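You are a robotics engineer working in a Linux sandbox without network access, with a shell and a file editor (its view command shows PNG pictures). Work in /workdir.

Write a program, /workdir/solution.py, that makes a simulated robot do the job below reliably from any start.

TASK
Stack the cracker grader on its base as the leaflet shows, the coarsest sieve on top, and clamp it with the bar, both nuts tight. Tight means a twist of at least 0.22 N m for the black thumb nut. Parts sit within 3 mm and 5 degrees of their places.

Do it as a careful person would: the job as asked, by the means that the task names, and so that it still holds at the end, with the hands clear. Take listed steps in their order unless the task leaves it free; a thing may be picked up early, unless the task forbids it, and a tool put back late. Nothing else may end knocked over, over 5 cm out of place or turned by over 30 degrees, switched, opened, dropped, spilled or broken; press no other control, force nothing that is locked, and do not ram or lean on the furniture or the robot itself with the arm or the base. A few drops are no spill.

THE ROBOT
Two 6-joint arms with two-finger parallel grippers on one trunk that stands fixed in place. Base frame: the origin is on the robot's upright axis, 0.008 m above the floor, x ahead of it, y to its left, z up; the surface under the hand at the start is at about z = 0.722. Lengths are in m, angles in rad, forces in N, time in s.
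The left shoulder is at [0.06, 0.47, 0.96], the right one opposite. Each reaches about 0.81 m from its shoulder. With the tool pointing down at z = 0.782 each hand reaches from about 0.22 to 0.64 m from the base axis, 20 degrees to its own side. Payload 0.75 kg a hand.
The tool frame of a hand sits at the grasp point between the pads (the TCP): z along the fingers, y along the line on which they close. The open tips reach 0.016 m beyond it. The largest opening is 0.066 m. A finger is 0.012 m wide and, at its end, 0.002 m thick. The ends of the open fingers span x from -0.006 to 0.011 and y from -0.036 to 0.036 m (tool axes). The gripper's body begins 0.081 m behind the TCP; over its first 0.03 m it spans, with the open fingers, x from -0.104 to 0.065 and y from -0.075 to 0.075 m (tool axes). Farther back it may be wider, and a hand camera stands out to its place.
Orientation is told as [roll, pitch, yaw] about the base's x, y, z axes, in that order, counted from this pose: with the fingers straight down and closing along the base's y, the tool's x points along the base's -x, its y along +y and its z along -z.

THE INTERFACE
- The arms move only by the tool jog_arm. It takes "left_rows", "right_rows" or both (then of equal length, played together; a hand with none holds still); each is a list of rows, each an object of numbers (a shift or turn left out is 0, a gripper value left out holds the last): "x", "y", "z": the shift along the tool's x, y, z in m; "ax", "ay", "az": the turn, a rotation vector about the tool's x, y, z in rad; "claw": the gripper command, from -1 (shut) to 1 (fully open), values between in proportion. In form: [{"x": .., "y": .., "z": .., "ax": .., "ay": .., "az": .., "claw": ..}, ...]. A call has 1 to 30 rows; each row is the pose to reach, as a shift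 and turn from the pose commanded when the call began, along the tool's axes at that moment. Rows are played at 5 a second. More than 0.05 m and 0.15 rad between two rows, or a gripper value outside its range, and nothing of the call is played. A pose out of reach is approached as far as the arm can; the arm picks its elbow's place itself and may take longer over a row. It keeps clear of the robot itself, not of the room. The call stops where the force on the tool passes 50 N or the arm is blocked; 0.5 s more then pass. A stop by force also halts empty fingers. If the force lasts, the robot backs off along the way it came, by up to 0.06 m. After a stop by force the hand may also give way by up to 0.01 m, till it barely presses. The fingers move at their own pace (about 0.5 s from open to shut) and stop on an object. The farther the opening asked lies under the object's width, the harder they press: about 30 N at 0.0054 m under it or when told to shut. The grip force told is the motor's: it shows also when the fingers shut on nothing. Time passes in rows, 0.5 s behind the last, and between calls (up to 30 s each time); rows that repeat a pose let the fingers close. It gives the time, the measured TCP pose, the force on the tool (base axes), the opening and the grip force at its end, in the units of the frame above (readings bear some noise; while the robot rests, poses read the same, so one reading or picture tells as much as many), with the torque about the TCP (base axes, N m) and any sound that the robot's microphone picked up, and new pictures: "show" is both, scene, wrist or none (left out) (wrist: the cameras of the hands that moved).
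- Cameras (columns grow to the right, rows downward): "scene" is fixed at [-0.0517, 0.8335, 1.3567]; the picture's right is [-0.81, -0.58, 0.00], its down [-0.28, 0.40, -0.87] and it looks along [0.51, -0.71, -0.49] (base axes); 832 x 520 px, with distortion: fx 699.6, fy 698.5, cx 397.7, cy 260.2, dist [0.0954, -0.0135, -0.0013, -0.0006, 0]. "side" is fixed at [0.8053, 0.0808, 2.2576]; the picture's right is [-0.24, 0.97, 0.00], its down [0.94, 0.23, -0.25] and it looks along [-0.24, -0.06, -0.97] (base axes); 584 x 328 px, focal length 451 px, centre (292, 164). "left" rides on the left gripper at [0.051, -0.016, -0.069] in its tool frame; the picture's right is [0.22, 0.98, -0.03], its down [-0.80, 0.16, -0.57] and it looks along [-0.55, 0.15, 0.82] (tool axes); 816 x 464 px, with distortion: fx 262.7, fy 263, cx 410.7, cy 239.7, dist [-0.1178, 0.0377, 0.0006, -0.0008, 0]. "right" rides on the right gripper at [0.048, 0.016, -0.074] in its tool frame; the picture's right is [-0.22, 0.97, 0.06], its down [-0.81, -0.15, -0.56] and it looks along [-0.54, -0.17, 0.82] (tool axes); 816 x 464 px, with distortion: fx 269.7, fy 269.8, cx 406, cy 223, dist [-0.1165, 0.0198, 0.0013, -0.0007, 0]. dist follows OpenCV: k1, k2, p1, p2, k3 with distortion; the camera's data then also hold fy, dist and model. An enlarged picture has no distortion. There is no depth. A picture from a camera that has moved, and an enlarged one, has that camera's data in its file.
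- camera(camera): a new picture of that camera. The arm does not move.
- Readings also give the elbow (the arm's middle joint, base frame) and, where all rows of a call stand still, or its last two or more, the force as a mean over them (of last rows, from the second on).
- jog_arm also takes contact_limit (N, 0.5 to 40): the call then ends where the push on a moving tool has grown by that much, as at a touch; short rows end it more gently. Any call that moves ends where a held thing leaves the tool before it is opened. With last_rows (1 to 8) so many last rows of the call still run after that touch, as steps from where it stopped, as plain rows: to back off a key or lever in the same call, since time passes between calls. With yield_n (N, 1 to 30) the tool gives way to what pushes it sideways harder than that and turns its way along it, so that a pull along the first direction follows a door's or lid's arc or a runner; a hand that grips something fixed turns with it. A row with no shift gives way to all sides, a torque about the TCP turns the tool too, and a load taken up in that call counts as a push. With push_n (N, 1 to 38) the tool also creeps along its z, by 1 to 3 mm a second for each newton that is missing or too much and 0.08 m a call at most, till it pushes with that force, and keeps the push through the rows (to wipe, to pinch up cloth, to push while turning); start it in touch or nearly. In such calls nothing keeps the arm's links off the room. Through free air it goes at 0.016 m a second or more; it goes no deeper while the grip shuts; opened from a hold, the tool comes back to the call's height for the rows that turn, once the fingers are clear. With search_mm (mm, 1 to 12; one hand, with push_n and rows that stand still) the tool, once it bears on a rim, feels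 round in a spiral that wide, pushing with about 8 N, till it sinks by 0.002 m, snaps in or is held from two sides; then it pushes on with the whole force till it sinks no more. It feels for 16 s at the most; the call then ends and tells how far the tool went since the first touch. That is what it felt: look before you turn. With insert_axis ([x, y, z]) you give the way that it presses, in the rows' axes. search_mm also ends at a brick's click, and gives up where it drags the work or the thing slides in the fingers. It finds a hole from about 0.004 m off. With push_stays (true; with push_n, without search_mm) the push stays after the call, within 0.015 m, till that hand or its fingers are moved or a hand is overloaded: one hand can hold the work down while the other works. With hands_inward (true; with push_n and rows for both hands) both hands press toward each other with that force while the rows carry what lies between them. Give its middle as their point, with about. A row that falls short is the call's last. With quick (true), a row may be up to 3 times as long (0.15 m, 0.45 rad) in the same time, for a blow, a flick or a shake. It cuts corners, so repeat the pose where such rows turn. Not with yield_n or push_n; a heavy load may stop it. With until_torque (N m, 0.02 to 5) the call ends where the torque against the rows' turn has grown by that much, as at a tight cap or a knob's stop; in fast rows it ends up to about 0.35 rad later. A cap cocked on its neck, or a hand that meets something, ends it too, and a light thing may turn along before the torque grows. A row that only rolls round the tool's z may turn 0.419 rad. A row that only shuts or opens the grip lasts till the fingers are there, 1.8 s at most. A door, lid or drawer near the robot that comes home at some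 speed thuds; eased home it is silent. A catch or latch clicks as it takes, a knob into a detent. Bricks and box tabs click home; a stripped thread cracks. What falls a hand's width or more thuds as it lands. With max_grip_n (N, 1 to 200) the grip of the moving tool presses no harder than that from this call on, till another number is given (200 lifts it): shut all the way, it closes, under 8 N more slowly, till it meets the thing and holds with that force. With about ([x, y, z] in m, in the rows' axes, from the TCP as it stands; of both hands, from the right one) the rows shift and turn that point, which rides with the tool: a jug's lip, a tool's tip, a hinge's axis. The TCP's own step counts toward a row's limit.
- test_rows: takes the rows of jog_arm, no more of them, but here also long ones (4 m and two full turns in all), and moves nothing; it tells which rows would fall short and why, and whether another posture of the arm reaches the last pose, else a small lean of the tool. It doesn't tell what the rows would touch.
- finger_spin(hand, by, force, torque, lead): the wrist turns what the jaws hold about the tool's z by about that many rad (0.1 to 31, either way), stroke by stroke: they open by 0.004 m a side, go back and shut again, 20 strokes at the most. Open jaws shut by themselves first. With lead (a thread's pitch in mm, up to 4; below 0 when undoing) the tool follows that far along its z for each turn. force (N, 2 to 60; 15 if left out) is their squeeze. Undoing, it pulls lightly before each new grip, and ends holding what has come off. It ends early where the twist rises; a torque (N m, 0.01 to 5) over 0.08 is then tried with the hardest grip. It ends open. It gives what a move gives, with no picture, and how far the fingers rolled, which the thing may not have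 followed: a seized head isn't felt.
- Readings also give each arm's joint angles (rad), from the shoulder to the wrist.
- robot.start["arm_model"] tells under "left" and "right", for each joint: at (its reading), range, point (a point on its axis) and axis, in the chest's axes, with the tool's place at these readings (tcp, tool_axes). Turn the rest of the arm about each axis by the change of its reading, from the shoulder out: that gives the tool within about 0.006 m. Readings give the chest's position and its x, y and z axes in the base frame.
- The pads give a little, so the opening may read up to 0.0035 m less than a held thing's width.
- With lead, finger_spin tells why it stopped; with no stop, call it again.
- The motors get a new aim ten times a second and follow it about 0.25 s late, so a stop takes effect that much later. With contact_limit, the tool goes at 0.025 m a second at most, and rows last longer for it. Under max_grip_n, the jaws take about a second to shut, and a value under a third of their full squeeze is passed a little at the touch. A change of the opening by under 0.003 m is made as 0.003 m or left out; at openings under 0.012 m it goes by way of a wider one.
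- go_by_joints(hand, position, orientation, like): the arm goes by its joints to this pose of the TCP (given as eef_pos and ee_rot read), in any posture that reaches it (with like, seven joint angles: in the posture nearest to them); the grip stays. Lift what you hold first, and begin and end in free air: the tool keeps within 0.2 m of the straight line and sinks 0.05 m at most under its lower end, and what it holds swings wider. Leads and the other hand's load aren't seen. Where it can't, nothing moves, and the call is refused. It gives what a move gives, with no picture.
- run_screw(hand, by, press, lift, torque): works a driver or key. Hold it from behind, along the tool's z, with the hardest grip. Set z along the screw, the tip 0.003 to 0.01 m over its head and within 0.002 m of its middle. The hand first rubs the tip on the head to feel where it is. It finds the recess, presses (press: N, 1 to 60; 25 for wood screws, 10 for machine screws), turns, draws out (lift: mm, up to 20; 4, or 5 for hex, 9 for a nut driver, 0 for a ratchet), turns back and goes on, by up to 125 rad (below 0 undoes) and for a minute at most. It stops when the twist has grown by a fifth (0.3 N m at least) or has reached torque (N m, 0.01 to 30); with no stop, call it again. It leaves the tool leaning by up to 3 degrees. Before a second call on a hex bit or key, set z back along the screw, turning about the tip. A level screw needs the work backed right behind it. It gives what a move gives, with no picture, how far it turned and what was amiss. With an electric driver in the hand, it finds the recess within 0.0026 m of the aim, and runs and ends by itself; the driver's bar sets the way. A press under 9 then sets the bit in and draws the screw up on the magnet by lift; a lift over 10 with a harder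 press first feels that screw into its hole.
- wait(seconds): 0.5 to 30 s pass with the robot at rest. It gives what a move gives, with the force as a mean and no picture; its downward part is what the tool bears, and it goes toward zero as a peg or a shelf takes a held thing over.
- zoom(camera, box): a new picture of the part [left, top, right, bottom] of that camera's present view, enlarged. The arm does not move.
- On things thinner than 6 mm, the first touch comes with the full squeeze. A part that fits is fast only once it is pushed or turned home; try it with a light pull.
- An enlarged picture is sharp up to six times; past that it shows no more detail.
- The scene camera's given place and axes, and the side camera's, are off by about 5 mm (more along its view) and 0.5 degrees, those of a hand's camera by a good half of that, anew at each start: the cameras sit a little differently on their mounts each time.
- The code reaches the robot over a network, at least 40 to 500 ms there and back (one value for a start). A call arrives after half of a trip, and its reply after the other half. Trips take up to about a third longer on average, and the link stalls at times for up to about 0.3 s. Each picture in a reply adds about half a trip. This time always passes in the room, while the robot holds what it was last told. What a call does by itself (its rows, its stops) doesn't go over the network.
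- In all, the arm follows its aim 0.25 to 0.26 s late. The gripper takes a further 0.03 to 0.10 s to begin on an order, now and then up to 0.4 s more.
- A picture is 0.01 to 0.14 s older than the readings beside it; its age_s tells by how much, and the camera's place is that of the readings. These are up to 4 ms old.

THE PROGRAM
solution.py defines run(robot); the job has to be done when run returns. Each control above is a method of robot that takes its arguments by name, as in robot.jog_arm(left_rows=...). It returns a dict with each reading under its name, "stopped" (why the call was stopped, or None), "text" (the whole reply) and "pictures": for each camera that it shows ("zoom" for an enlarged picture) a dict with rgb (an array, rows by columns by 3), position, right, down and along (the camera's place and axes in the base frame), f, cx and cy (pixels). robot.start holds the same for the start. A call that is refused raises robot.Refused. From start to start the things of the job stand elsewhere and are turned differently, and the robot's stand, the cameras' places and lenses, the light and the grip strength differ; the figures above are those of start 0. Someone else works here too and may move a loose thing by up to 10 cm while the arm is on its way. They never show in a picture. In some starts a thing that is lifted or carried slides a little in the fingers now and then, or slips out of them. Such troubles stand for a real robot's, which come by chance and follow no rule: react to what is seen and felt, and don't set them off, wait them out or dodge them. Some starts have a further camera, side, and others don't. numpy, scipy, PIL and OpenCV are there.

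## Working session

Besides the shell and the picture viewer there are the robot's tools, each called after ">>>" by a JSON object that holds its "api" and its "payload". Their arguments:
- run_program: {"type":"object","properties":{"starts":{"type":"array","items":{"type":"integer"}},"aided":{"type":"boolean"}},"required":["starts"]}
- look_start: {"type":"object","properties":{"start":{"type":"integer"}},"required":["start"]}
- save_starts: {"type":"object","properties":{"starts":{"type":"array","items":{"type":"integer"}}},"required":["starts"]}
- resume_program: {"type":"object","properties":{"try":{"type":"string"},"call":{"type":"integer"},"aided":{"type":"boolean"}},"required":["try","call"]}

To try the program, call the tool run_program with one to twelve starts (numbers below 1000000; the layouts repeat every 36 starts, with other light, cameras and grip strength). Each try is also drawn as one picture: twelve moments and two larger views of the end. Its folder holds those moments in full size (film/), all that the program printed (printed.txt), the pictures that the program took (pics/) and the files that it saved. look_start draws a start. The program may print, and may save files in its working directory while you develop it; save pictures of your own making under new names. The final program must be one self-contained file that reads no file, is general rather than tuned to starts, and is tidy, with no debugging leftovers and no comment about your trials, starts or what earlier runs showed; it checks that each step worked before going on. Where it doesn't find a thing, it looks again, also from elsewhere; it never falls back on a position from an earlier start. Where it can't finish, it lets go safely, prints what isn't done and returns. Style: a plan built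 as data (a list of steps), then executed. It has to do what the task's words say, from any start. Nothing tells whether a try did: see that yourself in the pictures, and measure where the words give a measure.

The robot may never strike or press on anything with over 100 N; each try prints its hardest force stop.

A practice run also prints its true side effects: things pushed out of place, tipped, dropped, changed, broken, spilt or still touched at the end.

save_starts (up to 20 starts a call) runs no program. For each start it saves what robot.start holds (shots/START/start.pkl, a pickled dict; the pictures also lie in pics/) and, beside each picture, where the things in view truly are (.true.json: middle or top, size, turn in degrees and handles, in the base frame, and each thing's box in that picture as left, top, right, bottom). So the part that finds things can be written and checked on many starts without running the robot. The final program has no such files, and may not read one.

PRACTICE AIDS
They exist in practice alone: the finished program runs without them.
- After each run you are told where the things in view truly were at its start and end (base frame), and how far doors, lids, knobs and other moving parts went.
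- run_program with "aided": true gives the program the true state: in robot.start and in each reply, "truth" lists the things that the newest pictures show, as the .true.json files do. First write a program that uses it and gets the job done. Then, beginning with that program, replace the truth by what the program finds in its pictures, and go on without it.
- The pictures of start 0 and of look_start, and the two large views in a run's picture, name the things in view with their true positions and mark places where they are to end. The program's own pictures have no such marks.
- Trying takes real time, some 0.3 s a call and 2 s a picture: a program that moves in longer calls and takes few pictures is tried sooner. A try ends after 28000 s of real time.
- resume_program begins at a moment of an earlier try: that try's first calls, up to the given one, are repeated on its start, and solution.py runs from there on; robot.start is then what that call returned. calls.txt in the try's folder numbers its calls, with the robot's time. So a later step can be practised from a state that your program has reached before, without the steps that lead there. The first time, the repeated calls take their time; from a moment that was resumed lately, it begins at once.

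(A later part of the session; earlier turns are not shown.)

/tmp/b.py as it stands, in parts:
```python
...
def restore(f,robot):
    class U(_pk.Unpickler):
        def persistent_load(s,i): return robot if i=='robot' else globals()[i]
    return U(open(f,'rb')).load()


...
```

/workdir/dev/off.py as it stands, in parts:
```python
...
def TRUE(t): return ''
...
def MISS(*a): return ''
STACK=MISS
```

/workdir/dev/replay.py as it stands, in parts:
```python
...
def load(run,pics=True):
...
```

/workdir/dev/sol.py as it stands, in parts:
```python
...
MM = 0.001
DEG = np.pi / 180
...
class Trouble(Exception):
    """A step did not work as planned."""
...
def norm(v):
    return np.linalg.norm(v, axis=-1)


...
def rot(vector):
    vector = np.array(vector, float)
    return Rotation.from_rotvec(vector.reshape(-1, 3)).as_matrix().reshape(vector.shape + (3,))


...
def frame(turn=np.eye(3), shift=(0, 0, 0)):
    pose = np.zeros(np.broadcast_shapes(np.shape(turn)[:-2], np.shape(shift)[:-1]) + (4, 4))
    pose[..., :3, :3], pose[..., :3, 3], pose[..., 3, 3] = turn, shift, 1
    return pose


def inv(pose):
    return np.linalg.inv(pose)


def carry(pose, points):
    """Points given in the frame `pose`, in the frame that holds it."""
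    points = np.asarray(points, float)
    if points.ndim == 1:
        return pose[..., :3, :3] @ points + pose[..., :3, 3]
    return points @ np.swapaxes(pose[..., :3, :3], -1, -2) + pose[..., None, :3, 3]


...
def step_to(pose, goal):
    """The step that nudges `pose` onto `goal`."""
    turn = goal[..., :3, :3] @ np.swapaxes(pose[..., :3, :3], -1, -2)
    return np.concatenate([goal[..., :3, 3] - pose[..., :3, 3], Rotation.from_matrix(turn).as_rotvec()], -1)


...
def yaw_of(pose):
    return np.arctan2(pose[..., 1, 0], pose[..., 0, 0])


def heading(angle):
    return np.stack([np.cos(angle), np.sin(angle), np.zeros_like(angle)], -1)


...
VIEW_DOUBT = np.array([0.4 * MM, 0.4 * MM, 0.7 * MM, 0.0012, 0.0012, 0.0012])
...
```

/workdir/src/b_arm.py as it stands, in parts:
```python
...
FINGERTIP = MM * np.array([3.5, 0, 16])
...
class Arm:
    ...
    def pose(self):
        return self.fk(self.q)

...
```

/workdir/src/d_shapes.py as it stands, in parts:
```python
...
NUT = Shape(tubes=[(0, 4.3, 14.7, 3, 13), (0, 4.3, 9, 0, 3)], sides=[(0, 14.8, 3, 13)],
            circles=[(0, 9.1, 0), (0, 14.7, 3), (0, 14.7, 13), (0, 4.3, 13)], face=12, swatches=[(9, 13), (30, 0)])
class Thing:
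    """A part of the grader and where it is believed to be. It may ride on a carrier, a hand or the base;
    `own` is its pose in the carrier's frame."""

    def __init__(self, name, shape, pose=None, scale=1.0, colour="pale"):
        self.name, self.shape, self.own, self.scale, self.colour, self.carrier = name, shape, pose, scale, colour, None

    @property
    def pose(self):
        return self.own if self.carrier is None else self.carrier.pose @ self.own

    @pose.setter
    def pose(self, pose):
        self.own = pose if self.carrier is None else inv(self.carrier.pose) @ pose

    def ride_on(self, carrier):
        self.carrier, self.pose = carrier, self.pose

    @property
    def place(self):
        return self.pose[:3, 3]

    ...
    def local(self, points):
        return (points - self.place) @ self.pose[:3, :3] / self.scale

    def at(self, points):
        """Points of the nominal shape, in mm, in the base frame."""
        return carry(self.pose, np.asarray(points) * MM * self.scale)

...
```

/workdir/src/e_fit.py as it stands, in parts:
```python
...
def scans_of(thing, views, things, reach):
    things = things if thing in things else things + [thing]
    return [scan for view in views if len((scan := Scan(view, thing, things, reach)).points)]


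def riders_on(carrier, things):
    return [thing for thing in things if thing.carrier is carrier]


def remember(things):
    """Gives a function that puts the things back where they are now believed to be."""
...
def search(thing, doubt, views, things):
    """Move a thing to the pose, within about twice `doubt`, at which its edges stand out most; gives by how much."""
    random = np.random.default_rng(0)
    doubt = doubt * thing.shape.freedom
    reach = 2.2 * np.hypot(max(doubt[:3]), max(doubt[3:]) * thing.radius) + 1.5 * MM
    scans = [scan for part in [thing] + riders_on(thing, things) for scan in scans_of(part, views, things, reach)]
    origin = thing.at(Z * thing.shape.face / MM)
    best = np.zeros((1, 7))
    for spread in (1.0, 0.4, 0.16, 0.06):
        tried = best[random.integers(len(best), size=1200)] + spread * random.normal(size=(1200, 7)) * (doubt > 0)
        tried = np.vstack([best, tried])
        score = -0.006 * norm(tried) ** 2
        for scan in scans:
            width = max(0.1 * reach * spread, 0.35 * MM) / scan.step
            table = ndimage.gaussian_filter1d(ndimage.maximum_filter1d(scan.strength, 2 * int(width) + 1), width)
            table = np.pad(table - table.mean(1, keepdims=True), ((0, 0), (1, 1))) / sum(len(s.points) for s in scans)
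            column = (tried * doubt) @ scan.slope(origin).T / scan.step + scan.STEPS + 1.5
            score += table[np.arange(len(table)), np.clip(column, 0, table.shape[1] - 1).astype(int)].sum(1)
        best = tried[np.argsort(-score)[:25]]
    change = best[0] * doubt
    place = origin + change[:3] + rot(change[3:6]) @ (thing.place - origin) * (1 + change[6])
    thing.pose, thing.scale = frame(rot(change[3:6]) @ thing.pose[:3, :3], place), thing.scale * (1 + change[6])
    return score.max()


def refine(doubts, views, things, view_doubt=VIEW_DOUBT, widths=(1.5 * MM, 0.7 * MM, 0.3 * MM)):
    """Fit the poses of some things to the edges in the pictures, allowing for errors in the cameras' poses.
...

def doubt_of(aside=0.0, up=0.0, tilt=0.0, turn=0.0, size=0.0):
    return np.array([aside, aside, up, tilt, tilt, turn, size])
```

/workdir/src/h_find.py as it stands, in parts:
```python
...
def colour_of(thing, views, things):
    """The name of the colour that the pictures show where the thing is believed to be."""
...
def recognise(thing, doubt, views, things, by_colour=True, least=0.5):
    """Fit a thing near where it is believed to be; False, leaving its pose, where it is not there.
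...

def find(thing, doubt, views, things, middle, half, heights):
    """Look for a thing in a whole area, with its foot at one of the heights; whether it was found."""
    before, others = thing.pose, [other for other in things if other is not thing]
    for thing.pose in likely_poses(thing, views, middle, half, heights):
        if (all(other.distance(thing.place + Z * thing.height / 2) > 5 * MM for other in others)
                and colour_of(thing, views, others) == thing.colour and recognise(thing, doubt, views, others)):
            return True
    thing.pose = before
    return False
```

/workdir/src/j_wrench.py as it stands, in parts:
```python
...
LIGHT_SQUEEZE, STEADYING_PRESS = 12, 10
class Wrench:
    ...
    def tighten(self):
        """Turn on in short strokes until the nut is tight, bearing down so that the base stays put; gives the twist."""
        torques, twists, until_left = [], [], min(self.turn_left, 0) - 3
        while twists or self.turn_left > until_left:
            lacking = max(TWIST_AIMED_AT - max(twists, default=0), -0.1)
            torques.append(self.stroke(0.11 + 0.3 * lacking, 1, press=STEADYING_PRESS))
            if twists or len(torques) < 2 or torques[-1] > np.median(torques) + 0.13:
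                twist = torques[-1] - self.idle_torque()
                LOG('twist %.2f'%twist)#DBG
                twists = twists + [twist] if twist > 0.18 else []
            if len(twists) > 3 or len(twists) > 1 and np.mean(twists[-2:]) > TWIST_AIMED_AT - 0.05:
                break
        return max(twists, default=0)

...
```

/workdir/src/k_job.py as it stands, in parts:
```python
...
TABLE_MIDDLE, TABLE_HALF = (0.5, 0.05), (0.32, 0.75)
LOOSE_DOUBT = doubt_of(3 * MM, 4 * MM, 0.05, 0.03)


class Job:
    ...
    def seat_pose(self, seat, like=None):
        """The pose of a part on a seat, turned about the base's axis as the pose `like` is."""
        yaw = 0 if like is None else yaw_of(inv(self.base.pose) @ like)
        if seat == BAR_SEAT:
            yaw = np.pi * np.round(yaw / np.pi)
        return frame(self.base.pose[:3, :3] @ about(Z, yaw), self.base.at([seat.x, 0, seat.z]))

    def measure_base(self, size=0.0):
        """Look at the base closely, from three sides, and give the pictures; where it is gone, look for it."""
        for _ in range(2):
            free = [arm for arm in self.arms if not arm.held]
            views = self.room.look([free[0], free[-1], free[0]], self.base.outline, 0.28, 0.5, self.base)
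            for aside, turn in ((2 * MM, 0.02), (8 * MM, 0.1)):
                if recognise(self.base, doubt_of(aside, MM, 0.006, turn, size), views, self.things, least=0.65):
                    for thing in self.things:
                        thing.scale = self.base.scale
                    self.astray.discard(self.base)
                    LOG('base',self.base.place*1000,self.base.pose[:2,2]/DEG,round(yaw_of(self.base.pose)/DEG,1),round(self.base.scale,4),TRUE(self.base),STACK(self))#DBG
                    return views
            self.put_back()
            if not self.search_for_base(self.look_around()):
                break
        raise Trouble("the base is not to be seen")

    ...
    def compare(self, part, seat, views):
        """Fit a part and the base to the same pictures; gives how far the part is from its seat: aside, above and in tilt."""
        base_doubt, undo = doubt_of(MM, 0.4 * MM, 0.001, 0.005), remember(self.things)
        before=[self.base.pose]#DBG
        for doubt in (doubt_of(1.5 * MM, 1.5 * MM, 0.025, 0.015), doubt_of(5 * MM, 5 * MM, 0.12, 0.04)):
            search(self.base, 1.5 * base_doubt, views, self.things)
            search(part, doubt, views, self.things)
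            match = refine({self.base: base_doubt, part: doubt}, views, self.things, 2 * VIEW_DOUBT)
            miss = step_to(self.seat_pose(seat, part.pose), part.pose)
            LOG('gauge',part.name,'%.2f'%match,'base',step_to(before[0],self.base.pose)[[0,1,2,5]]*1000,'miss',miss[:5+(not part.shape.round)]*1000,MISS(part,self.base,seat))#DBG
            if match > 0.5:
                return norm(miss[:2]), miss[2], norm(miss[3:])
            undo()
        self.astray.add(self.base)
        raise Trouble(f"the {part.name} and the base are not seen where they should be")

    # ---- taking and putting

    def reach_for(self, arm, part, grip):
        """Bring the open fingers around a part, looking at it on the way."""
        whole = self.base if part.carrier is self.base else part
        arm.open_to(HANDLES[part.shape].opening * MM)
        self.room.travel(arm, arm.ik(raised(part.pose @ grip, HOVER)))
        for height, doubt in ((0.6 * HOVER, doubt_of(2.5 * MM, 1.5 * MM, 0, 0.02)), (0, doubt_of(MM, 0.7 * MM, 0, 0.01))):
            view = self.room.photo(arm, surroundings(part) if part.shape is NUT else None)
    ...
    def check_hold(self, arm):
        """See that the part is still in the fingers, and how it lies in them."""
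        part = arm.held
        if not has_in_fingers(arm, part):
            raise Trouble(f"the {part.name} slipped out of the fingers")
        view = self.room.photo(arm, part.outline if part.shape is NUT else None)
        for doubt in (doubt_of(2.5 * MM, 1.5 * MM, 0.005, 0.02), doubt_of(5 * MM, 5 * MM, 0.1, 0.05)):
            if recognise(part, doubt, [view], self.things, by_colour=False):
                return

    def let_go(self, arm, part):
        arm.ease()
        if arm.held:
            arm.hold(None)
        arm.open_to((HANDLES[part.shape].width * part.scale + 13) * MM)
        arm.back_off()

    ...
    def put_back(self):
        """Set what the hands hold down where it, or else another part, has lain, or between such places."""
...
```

```bash
cd /workdir && sed -n 1,218p src/b_arm.py | grep -n -E "FINGERTIP|def |^class" ; grep -n "search(\|recognise(\|refine(" src/*.py | cut -c1-170; cat dev/gather.py
```

```text
16:FINGERTIP = MM * np.array([3.5, 0, 16])
22:class Arm:
30:    def __init__(self, robot, name):
47:    def fk(self, q, joints=False):
57:    def ik(self, pose):
68:    def slack(self, q):
73:    def jacobian(self, q, point=np.eye(4)):
77:    def balls(self, q, opening):
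86:    def q(self):
90:    def pose(self):
93:    def take(self, reply):
99:    def hold(self, thing):
104:    def aim_anew(self):
114:    def lag(self, q, way):
121:    def send(self, aims, opening=None):
139:    def follow(self, postures, speed=1.0, learn=True, opening=None):
159:    def learn(self, moved):
165:    def glide(self, goal, speed=0.3, learn=True):
173:    def back_off(self):
178:    def settle(self, goal, within, tries):
207:    def open_to(self, opening):
210:    def ease(self):
216:def told_camera_pose(picture):
src/e_fit.py:68:def search(thing, doubt, views, things):
src/e_fit.py:93:def refine(doubts, views, things, view_doubt=VIEW_DOUBT, widths=(1.5 * MM, 0.7 * MM, 0.3 * MM)):
src/h_find.py:64:def recognise(thing, doubt, views, things, by_colour=True, least=0.5):
src/h_find.py:71:    standing_out = search(thing, doubt, views, things)
src/h_find.py:72:    match = refine({thing: doubt}, views, things)
src/h_find.py:86:                and colour_of(thing, views, others) == thing.colour and recognise(thing, doubt, views, others)):
src/j_wrench.py:50:        if not recognise(self.nut.carrier, doubt_of(2 * MM, turn=0.01), [view], self.room.things):
src/k_job.py:74:            options.append((search(self.base, doubt_of(tilt=0.005, turn=0.08), views, self.things), self.base.pose))
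src/k_job.py:76:        return recognise(self.base, doubt_of(2 * MM, 2 * MM, 0.01, 0.02, 0 if stacked else 0.02), views, self.things)
src/k_job.py:140:                if recognise(self.base, doubt_of(aside, MM, 0.006, turn, size), views, self.things, least=0.65):
src/k_job.py:161:        if not (raised_up and recognise(part, LOOSE_DOUBT, views, self.things) or self.search_for(part, views, part.place, 0.16)):
src/k_job.py:183:            search(self.base, 1.5 * base_doubt, views, self.things)
src/k_job.py:184:            search(part, doubt, views, self.things)
src/k_job.py:185:            match = refine({self.base: base_doubt, part: doubt}, views, self.things, 2 * VIEW_DOUBT)
src/k_job.py:203:            if not recognise(whole, doubt, [view], self.things, by_colour=height > 0):
src/k_job.py:251:            if recognise(part, doubt, [view], self.things, by_colour=False):
src/k_job.py:279:        if recognise(part, doubt_of(3 * MM, 2 * MM, turn=0.03), views, self.things):
# gather.py run... : replays runs and saves the inputs of each compare
import sys,os,pickle,copy,io,contextlib
sys.path.insert(0,'/workdir/dev')
from replay import *
name=sys.argv[1]; S=int((sys.argv+[5])[2]); os.chdir('/tmp'); os.makedirs('/workdir/cache/g',exist_ok=True)
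R=Replay(name); exec(open(f'/workdir/runs/{name}/solution.py').read())
R.n=int([l for l in open(f'/workdir/runs/{name}/log.txt') if l.startswith(f'STEP {S} ')][0].split()[-4])
def DRAW(*a): pass
def LOG(*a): pass
def NOTE(*a): pass
_c=Job.compare
def compare(job,part,seat,views):
    p,b=_true(part),_true(job.base)
    if p and b:
        s=sum(b['size'])/.556; h=heading(np.array(b['yaw']*DEG)); h=h*np.sign(h@job.base.pose[:3,0])
        tm=(np.array(p['centre'])-b['centre'])*1000-h*seat.x*s-Z*(seat.z+part.shape.height*500-103)*s
        save((job,part,seat,views,tm,p['tilt']),f'/workdir/cache/g/{name}_{R.n:04d}.pkl')
    return _c(job,part,seat,views)
Job.compare=compare
_R[0]=R; job=restore(f'/workdir/runs/{name}/step{S}.pkl',R); job.spots=None
with contextlib.redirect_stdout(io.StringIO()):
    for st in PLAN[S:]:
        if not carry_out(st,job,R): break
print(name,R.n)
```

```bash
cd /workdir && python3 - <<'EOF'
import re
p='src/d_shapes.py'; s=open(p).read()
s=s.replace('''    @property
    def outline(self):''','''    @property
    def pivot(self):
        """The point about which it may have turned: the fingertips that hold it, else the middle of its face."""
        return carry(self.carrier.pose, FINGERTIP) if isinstance(self.carrier, Arm) else self.at(Z * self.shape.face / MM)

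    @property
    def outline(self):''')
open(p,'w').write(s)
p='src/e_fit.py'; s=open(p).read()
s=s.replace('''    doubt = doubt * thing.shape.freedom
    reach = 2.2 * np.hypot(max(doubt[:3]), max(doubt[3:]) * thing.radius) + 1.5 * MM
    scans = [scan for part in [thing] + riders_on(thing, things) for scan in scans_of(part, views, things, reach)]
    origin = thing.at(Z * thing.shape.face / MM)
''','''    doubt, origin = doubt * thing.shape.freedom, thing.pivot
    reach = 2.2 * np.hypot(max(doubt[:3]), max(doubt[3:]) * (thing.radius + norm(thing.local(origin)[:2]))) + 1.5 * MM
    scans = [scan for part in [thing] + riders_on(thing, things) for scan in scans_of(part, views, things, reach)]
''')
open(p,'w').write(s)
EOF
cat > dev/t38.py <<'EOF'
from off import *
np.set_printoptions(precision=1,suppress=True,linewidth=200)
H=[[doubt_of(2*MM,1.5*MM,.015,.02)],[doubt_of(1.5*MM,1.5*MM,.07,.04),doubt_of(1.5*MM,1.5*MM,.02,.02)],[doubt_of(5*MM,5*MM,.1,.05),doubt_of(1.5*MM,1.5*MM,.02,.02)]]
def hyp(job,part,views,k,rs):
    if k>=3:
        part.pose=frame(shift=part.pivot)@frame(rot(.1*heading(np.array((k-3)*np.pi/3))))@frame(shift=-part.pivot)@part.pose
    for d in (H[k] if k<3 else [doubt_of(1.5*MM,1.5*MM,.035,.02)]): s=search(part,d,views,job.things)
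    return refine({part:d},views,job.things),part.pose
rs=np.random.default_rng(0); E=[]
fs=sorted(glob.glob(f'/workdir/cache/g/*.pkl'))
for f in fs[int(sys.argv[1])::6]:
    job,part,seat,views,tm,tilt=restore(f,None)
    if part.carrier not in job.arms or part.shape is NUT: continue
    views=views[-1:]; undo=remember(job.things); r=[]
    for k in range(9): r.append(hyp(job,part,views,k,rs)); undo()
    m0,P0=max(r,key=score_of)
    a=rs.uniform(.03,.17)
    part.pose=frame(shift=part.pivot+rs.normal(size=3)*MM)@frame(rot(a*heading(np.array(rs.uniform(0,6.28)))))@frame(shift=-part.pivot)@P0
    undo=remember(job.things); r=[]
    for k in range(9): r.append(hyp(job,part,views,k,rs)); undo()
    err=lambda P:norm(P[:3,3]-P0[:3,3])*1000
    r=r[:3]+[max(r[3:],key=score_of)]
    E.append([err(P) for m,P in r]+[err(max(r,key=score_of)[1]),err(max(r[:3],key=score_of)[1]),m0*100])
    print(os.path.basename(f)[9:-4],part.name[:6],'%.2f a %.2f: '%(m0,a),' |'.join('%.2f %.1f'%(m,err(P)) for m,P in r))
print(np.percentile(E,[5,50,75,90,100],axis=0))
EOF
(python3 dev/t38.py 0 > /tmp/a0 2>&1 &  python3 dev/t38.py 1 > /tmp/a1 2>&1; wait); tail -28 /tmp/a0; tail -5 /tmp/a1
```

```text
1340_0125 fine s 0.89 a 0.16:  0.65 4.6 |0.77 2.0 |0.74 2.8 |0.87 0.3
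1340_0210 coarse 0.98 a 0.16:  0.85 5.1 |0.98 0.3 |0.97 0.7 |0.98 0.2
1340_0321 bar 0.98 a 0.10:  0.96 0.9 |0.96 0.9 |0.96 1.0 |0.98 0.7
1378_0089 pan 0.89 a 0.11:  0.73 0.8 |0.89 0.1 |0.89 0.3 |0.89 0.4
1378_0166 fine s 0.93 a 0.12:  0.77 2.0 |0.93 1.1 |0.80 4.6 |0.92 1.5
1378_0258 lid 0.94 a 0.10:  0.86 0.6 |0.93 0.1 |0.94 0.1 |0.93 0.1
1417_0176 medium 0.91 a 0.08:  0.82 4.6 |0.86 2.1 |0.85 2.4 |0.91 0.3
1417_0253 fine s 0.85 a 0.06:  0.84 2.5 |0.76 1.0 |0.86 4.5 |0.93 3.1
1456_0092 pan 0.88 a 0.11:  0.73 2.4 |0.87 0.3 |0.73 2.3 |0.88 0.2
1497_0098 pan 0.86 a 0.14:  0.59 11.4 |0.83 1.6 |0.84 1.5 |0.86 1.0
1497_0171 medium 0.91 a 0.11:  0.74 1.7 |0.87 0.7 |0.86 2.0 |0.91 0.2
1497_0317 coarse 0.91 a 0.04:  0.68 1.1 |0.91 0.3 |0.88 0.5 |0.90 0.4
1497_0415 bar 0.97 a 0.08:  0.97 1.8 |0.97 0.4 |0.97 0.8 |0.97 0.4
1573_0147 fine s 0.75 a 0.16:  0.83 4.1 |0.68 4.5 |0.58 1.5 |0.81 4.5
1573_0234 fine s 0.95 a 0.09:  0.94 0.6 |0.95 0.1 |0.94 0.2 |0.95 0.4
1573_0320 coarse 0.92 a 0.07:  0.81 1.9 |0.92 0.2 |0.91 0.5 |0.92 0.1
1573_0411 bar 0.96 a 0.17:  0.88 2.3 |0.96 1.9 |0.98 1.3 |0.98 2.2
1610_0134 fine s 0.88 a 0.12:  0.86 3.9 |0.87 0.7 |0.80 1.4 |0.86 1.3
1610_0212 coarse 0.72 a 0.06:  0.79 0.7 |0.71 1.3 |0.80 1.2 |0.73 0.4
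1610_0297 bar 0.95 a 0.09:  0.78 1.6 |0.95 0.6 |0.82 1.3 |0.95 0.2
1649_0134 medium 0.99 a 0.10:  0.96 0.3 |0.99 0.2 |0.99 0.2 |0.99 0.4
1649_0209 coarse 0.91 a 0.03:  0.91 0.7 |0.88 0.7 |0.91 0.5 |0.90 0.6
1649_0302 bar 0.97 a 0.06:  0.97 1.4 |0.97 0.6 |0.97 1.2 |0.97 0.9
[[ 0.3  0.1  0.1  0.1  0.1  0.1 72.5]
 [ 2.   0.6  1.2  0.4  0.4  0.7 92.3]
 [ 4.1  0.9  2.   0.9  0.8  1.2 96.2]
 [ 5.5  1.9  4.6  1.9  1.2  2.  97.5]
 [11.4  4.5 21.2 18.1 21.2 21.2 98.8]]
[[ 0.1  0.   0.   0.   0.   0.  75.4]
 [ 1.8  0.5  0.4  0.4  0.3  0.5 92.2]
 [ 3.   1.1  1.7  0.9  0.7  1.3 96.3]
 [ 5.9  1.8  2.5  1.4  1.4  1.8 97.2]
 [12.8  2.2  7.6  2.7  2.2  2.5 98. ]]
```

```bash
cd /workdir && python3 - <<'EOF'
p='src/e_fit.py'; s=open(p).read()
s=s.replace('''def doubt_of(aside''','''def best_fit(fit, ways, things, least):
    """Fit in one way after another, each from the present belief, till one matches well. Keeps the best result,
    the earlier of two that are about as good; whether its match is over `least`."""
    start = remember(things)
    results = [(least, start)]
    for count, way in enumerate(ways):
        match = fit(way)
        results.append((match - 0.02 * count, remember(things)))
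        start()
        if match > 0.87:
            break
    _, take_up = max(results, key=score_of)
    take_up()
    return take_up is not start


def centred_on(thing, view, things):
    """The view, with its camera shifted so that it shows the thing where that is believed to be."""
    undo, believed, view = remember(things), thing.pose, copy.copy(view)
    search(thing, doubt_of(1.5 * MM, MM), [view], things)
    view.pose = believed @ inv(thing.pose) @ view.pose
    undo()
    return view


def doubt_of(aside''')
open(p,'w').write(s)
p='src/h_find.py'; s=open(p).read()
a=s.index('def recognise'); b=s.index('def find(')
s=s[:a]+'''def recognise(thing, doubt, views, things, by_colour=True, least=0.5, wider=()):
    """Fit a thing near where it is believed to be, if need be within wider doubts; False, leaving its pose,
    where it is not there. Glare can hide its colour, so that counts only where its edges are not plain."""
    before=[thing.pose]#DBG
    def fit(first):
        if first is not doubt:
            search(thing, first, views, things)
        standing_out = search(thing, doubt, views, things)
        match = refine({thing: doubt}, views, things)
        LOG('rec',thing.name,len(views),step_to(before[0],thing.pose)*1000,'out %.2f match %.2f'%(standing_out,match),colour_of(thing,views,things))#DBG
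        plain = match > 0.8 and standing_out > 0.25
        return match * (standing_out > 0.08 and (plain or not by_colour or colour_of(thing, views, things) == thing.colour))
    return best_fit(fit, [doubt, *wider], [thing, *things], least)


'''+s[b:]
open(p,'w').write(s)
p='src/k_job.py'; s=open(p).read()
s=s.replace('''LOOSE_DOUBT = doubt_of(3 * MM, 4 * MM, 0.05, 0.03)
''','''LOOSE_DOUBT = doubt_of(3 * MM, 4 * MM, 0.05, 0.03)
SWUNG, SLID = doubt_of(1.5 * MM, 1.5 * MM, 0.07, 0.04), doubt_of(5 * MM, 3.5 * MM, 0.07, 0.04)
''')
a=s.index('            for aside, turn in ((2 * MM, 0.02), (8 * MM, 0.1)):'); b=s.index('            self.put_back()\n            if not self.search_for_base')
s=s[:a]+'''            if recognise(self.base, doubt_of(2 * MM, MM, 0.006, 0.02, size), views, self.things, least=0.65,
                         wider=[doubt_of(5 * MM, turn=0.05), doubt_of(10 * MM, turn=0.12)]):
                for thing in self.things:
                    thing.scale = self.base.scale
                self.astray.discard(self.base)
                LOG('base',self.base.place*1000,self.base.pose[:2,2]/DEG,round(yaw_of(self.base.pose)/DEG,1),round(self.base.scale,4),TRUE(self.base),STACK(self))#DBG
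                return views
'''+s[b:]
a=s.index('        base_doubt, undo = doubt_of(MM, 0.4'); b=s.index('    # ---- taking and putting')
s=s[:a]+'''        doubts = {self.base: doubt_of(MM, 0.4 * MM, 0.001, 0.005), part: doubt_of(1.5 * MM, 1.5 * MM, 0.025, 0.015)}
        before=[self.base.pose]#DBG

        def fit(way):
            centred, *wider = way
            seen = [centred_on(part, view, self.things) if centred else view for view in views]
            search(self.base, (1.5 + centred) * doubts[self.base], seen, self.things)
            for doubt in (*wider, doubts[part]):
                search(part, doubt, seen, self.things)
            match = refine(doubts, seen, self.things, 2 * VIEW_DOUBT)#DBG
            LOG('gauge',part.name,'%.2f'%match,'base',step_to(before[0],self.base.pose)[[0,1,2,5]]*1000,'miss',step_to(self.seat_pose(seat, part.pose), part.pose)[:5+(not part.shape.round)]*1000,MISS(part,self.base,seat)); return match#DBG
            return refine(doubts, seen, self.things, 2 * VIEW_DOUBT)

        if not best_fit(fit, [[False], [True], [False, SWUNG], [False, SLID]], self.things, 0.55):
            self.astray.add(self.base)
            raise Trouble(f"the {part.name} and the base are not seen where they should be")
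        miss = step_to(self.seat_pose(seat, part.pose), part.pose)
        return norm(miss[:2]), miss[2], norm(miss[3:])

'''+s[b:]
a=s.index('        for doubt in (doubt_of(2.5 * MM, 1.5 * MM, 0.005, 0.02)'); b=s.index('    def let_go')
s=s[:a]+'''        recognise(part, doubt_of(2.5 * MM, 1.5 * MM, 0.01, 0.02), [view], self.things, by_colour=False, wider=[SWUNG, SLID])

'''+s[b:]
open(p,'w').write(s)
p='src/j_wrench.py'; s=open(p).read()
s=s.replace("press=STEADYING_PRESS))","press=STEADYING_PRESS * (1.5 if twists else 1)))")
open(p,'w').write(s)
EOF
cat > dev/t39.py <<'EOF'
from off import *
out={}
M=[]
def LOG(*a):
    if a[0]=='gauge': M.append(a[2])
for f in sorted(glob.glob('/workdir/cache/g/*.pkl'))[int(sys.argv[1])::2]:
    job,part,seat,views,tm,tilt=restore(f,None); M.clear()
    try: job.compare(part,seat,views)
    except Trouble: M.append('FAIL')
    c=(part.at(Z*part.shape.height*500)-job.base.at([seat.x,0,seat.z+part.shape.height*500]))*1000
    out[os.path.basename(f)[9:-4]]=(part.name,len(views),tm,c,list(M))
pickle.dump(out,open(f'/tmp/g{sys.argv[1]}.pkl','wb'))
EOF
cat > dev/t40.py <<'EOF'
import pickle,numpy as np
np.set_printoptions(precision=1,suppress=True)
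o=pickle.load(open('/tmp/g0.pkl','rb'))|pickle.load(open('/tmp/g1.pkl','rb'))
E=[]
for k,(n,nv,tm,c,M) in sorted(o.items()):
    e=np.hypot(*(c-tm)[:2]); E.append([e,abs(c-tm)[2],len(M)])
    if e>1.7 or abs(c-tm)[2]>1.8 or 'FAIL' in M or max(M)<'0.72': print(k,n,nv,tm,c,*M)
print(np.percentile(E,[50,90,99,100],axis=0))
EOF
time (python3 dev/t39.py 0 > /tmp/a0 2>&1 &  python3 dev/t39.py 1 > /tmp/a1 2>&1; wait); tail -5 /tmp/a0; python3 dev/t40.py
```

```text
1031_0098 pan 2 [-5.   5.  29.2] [ 0.3  1.8 10. ] FAIL
1031_0117 pan 2 [-4.   6.  23.2] [-0.9 -0.3 -1.2] FAIL
real	5m36.766s
user	10m15.442s
sys	0m46.120s
Traceback (most recent call last):
  File "/workdir/dev/t40.py", line 7, in <module>
    if e>1.7 or abs(c-tm)[2]>1.8 or 'FAIL' in M or max(M)<'0.72': print(k,n,nv,tm,c,*M)
                                                   ~~~^^^
ValueError: max() iterable argument is empty
```

```bash
cd /workdir && sed -i "s/ or max(M)<'0.72'//" dev/t40.py && python3 dev/t40.py
```

```text
1031_0098 pan 2 [-5.   5.  29.2] [ 0.3  1.8 10. ] FAIL
1031_0117 pan 2 [-4.   6.  23.2] [-0.9 -0.3 -1.2] FAIL
1031_0298 coarse sieve 2 [ 0.   1.  20.3] [ 0.5 -0.7 20.8]
1031_0367 lid 2 [1.  1.  8.6] [ 0.  -0.6  7.3]
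1031_0444 bar 2 [0.  1.  0.2] [ 0.7 -0.5  0.7]
1056_0078 pan 2 [4.  8.  8.7] [ 4.3  5.7 10. ]
1199_0210 fine sieve 2 [-1.  -1.   3.6] [ 0.7 -1.7  3.3]
1199_0217 fine sieve 2 [-2.   0.  15.6] [ 0.2 -1.4 15.9]
1378_0214 coarse sieve 2 [-1.   0.  -0.7] [0.2 1.5 0.9]
1417_0500 nut 2 [-0.3  0.2  0. ] [-2.   0.2  0.2]
1610_0157 medium sieve 2 [-1.   2.  12.8] [ 0.2  0.7 13.3]
[[ 0.7  0.4  0. ]
 [ 1.2  0.9  0. ]
 [ 1.9  1.5  0. ]
 [ 7.  24.4  1. ]]
```

```bash
cd /workdir && dev/mk && wc solution.py && df -h /workdir | tail -1 && du -sh runs cache
```

```text
  2095  12760 109766 solution.py
/dev/vda        252G  8.5G   73G  11% /
4.7G	runs
1.7G	cache
```

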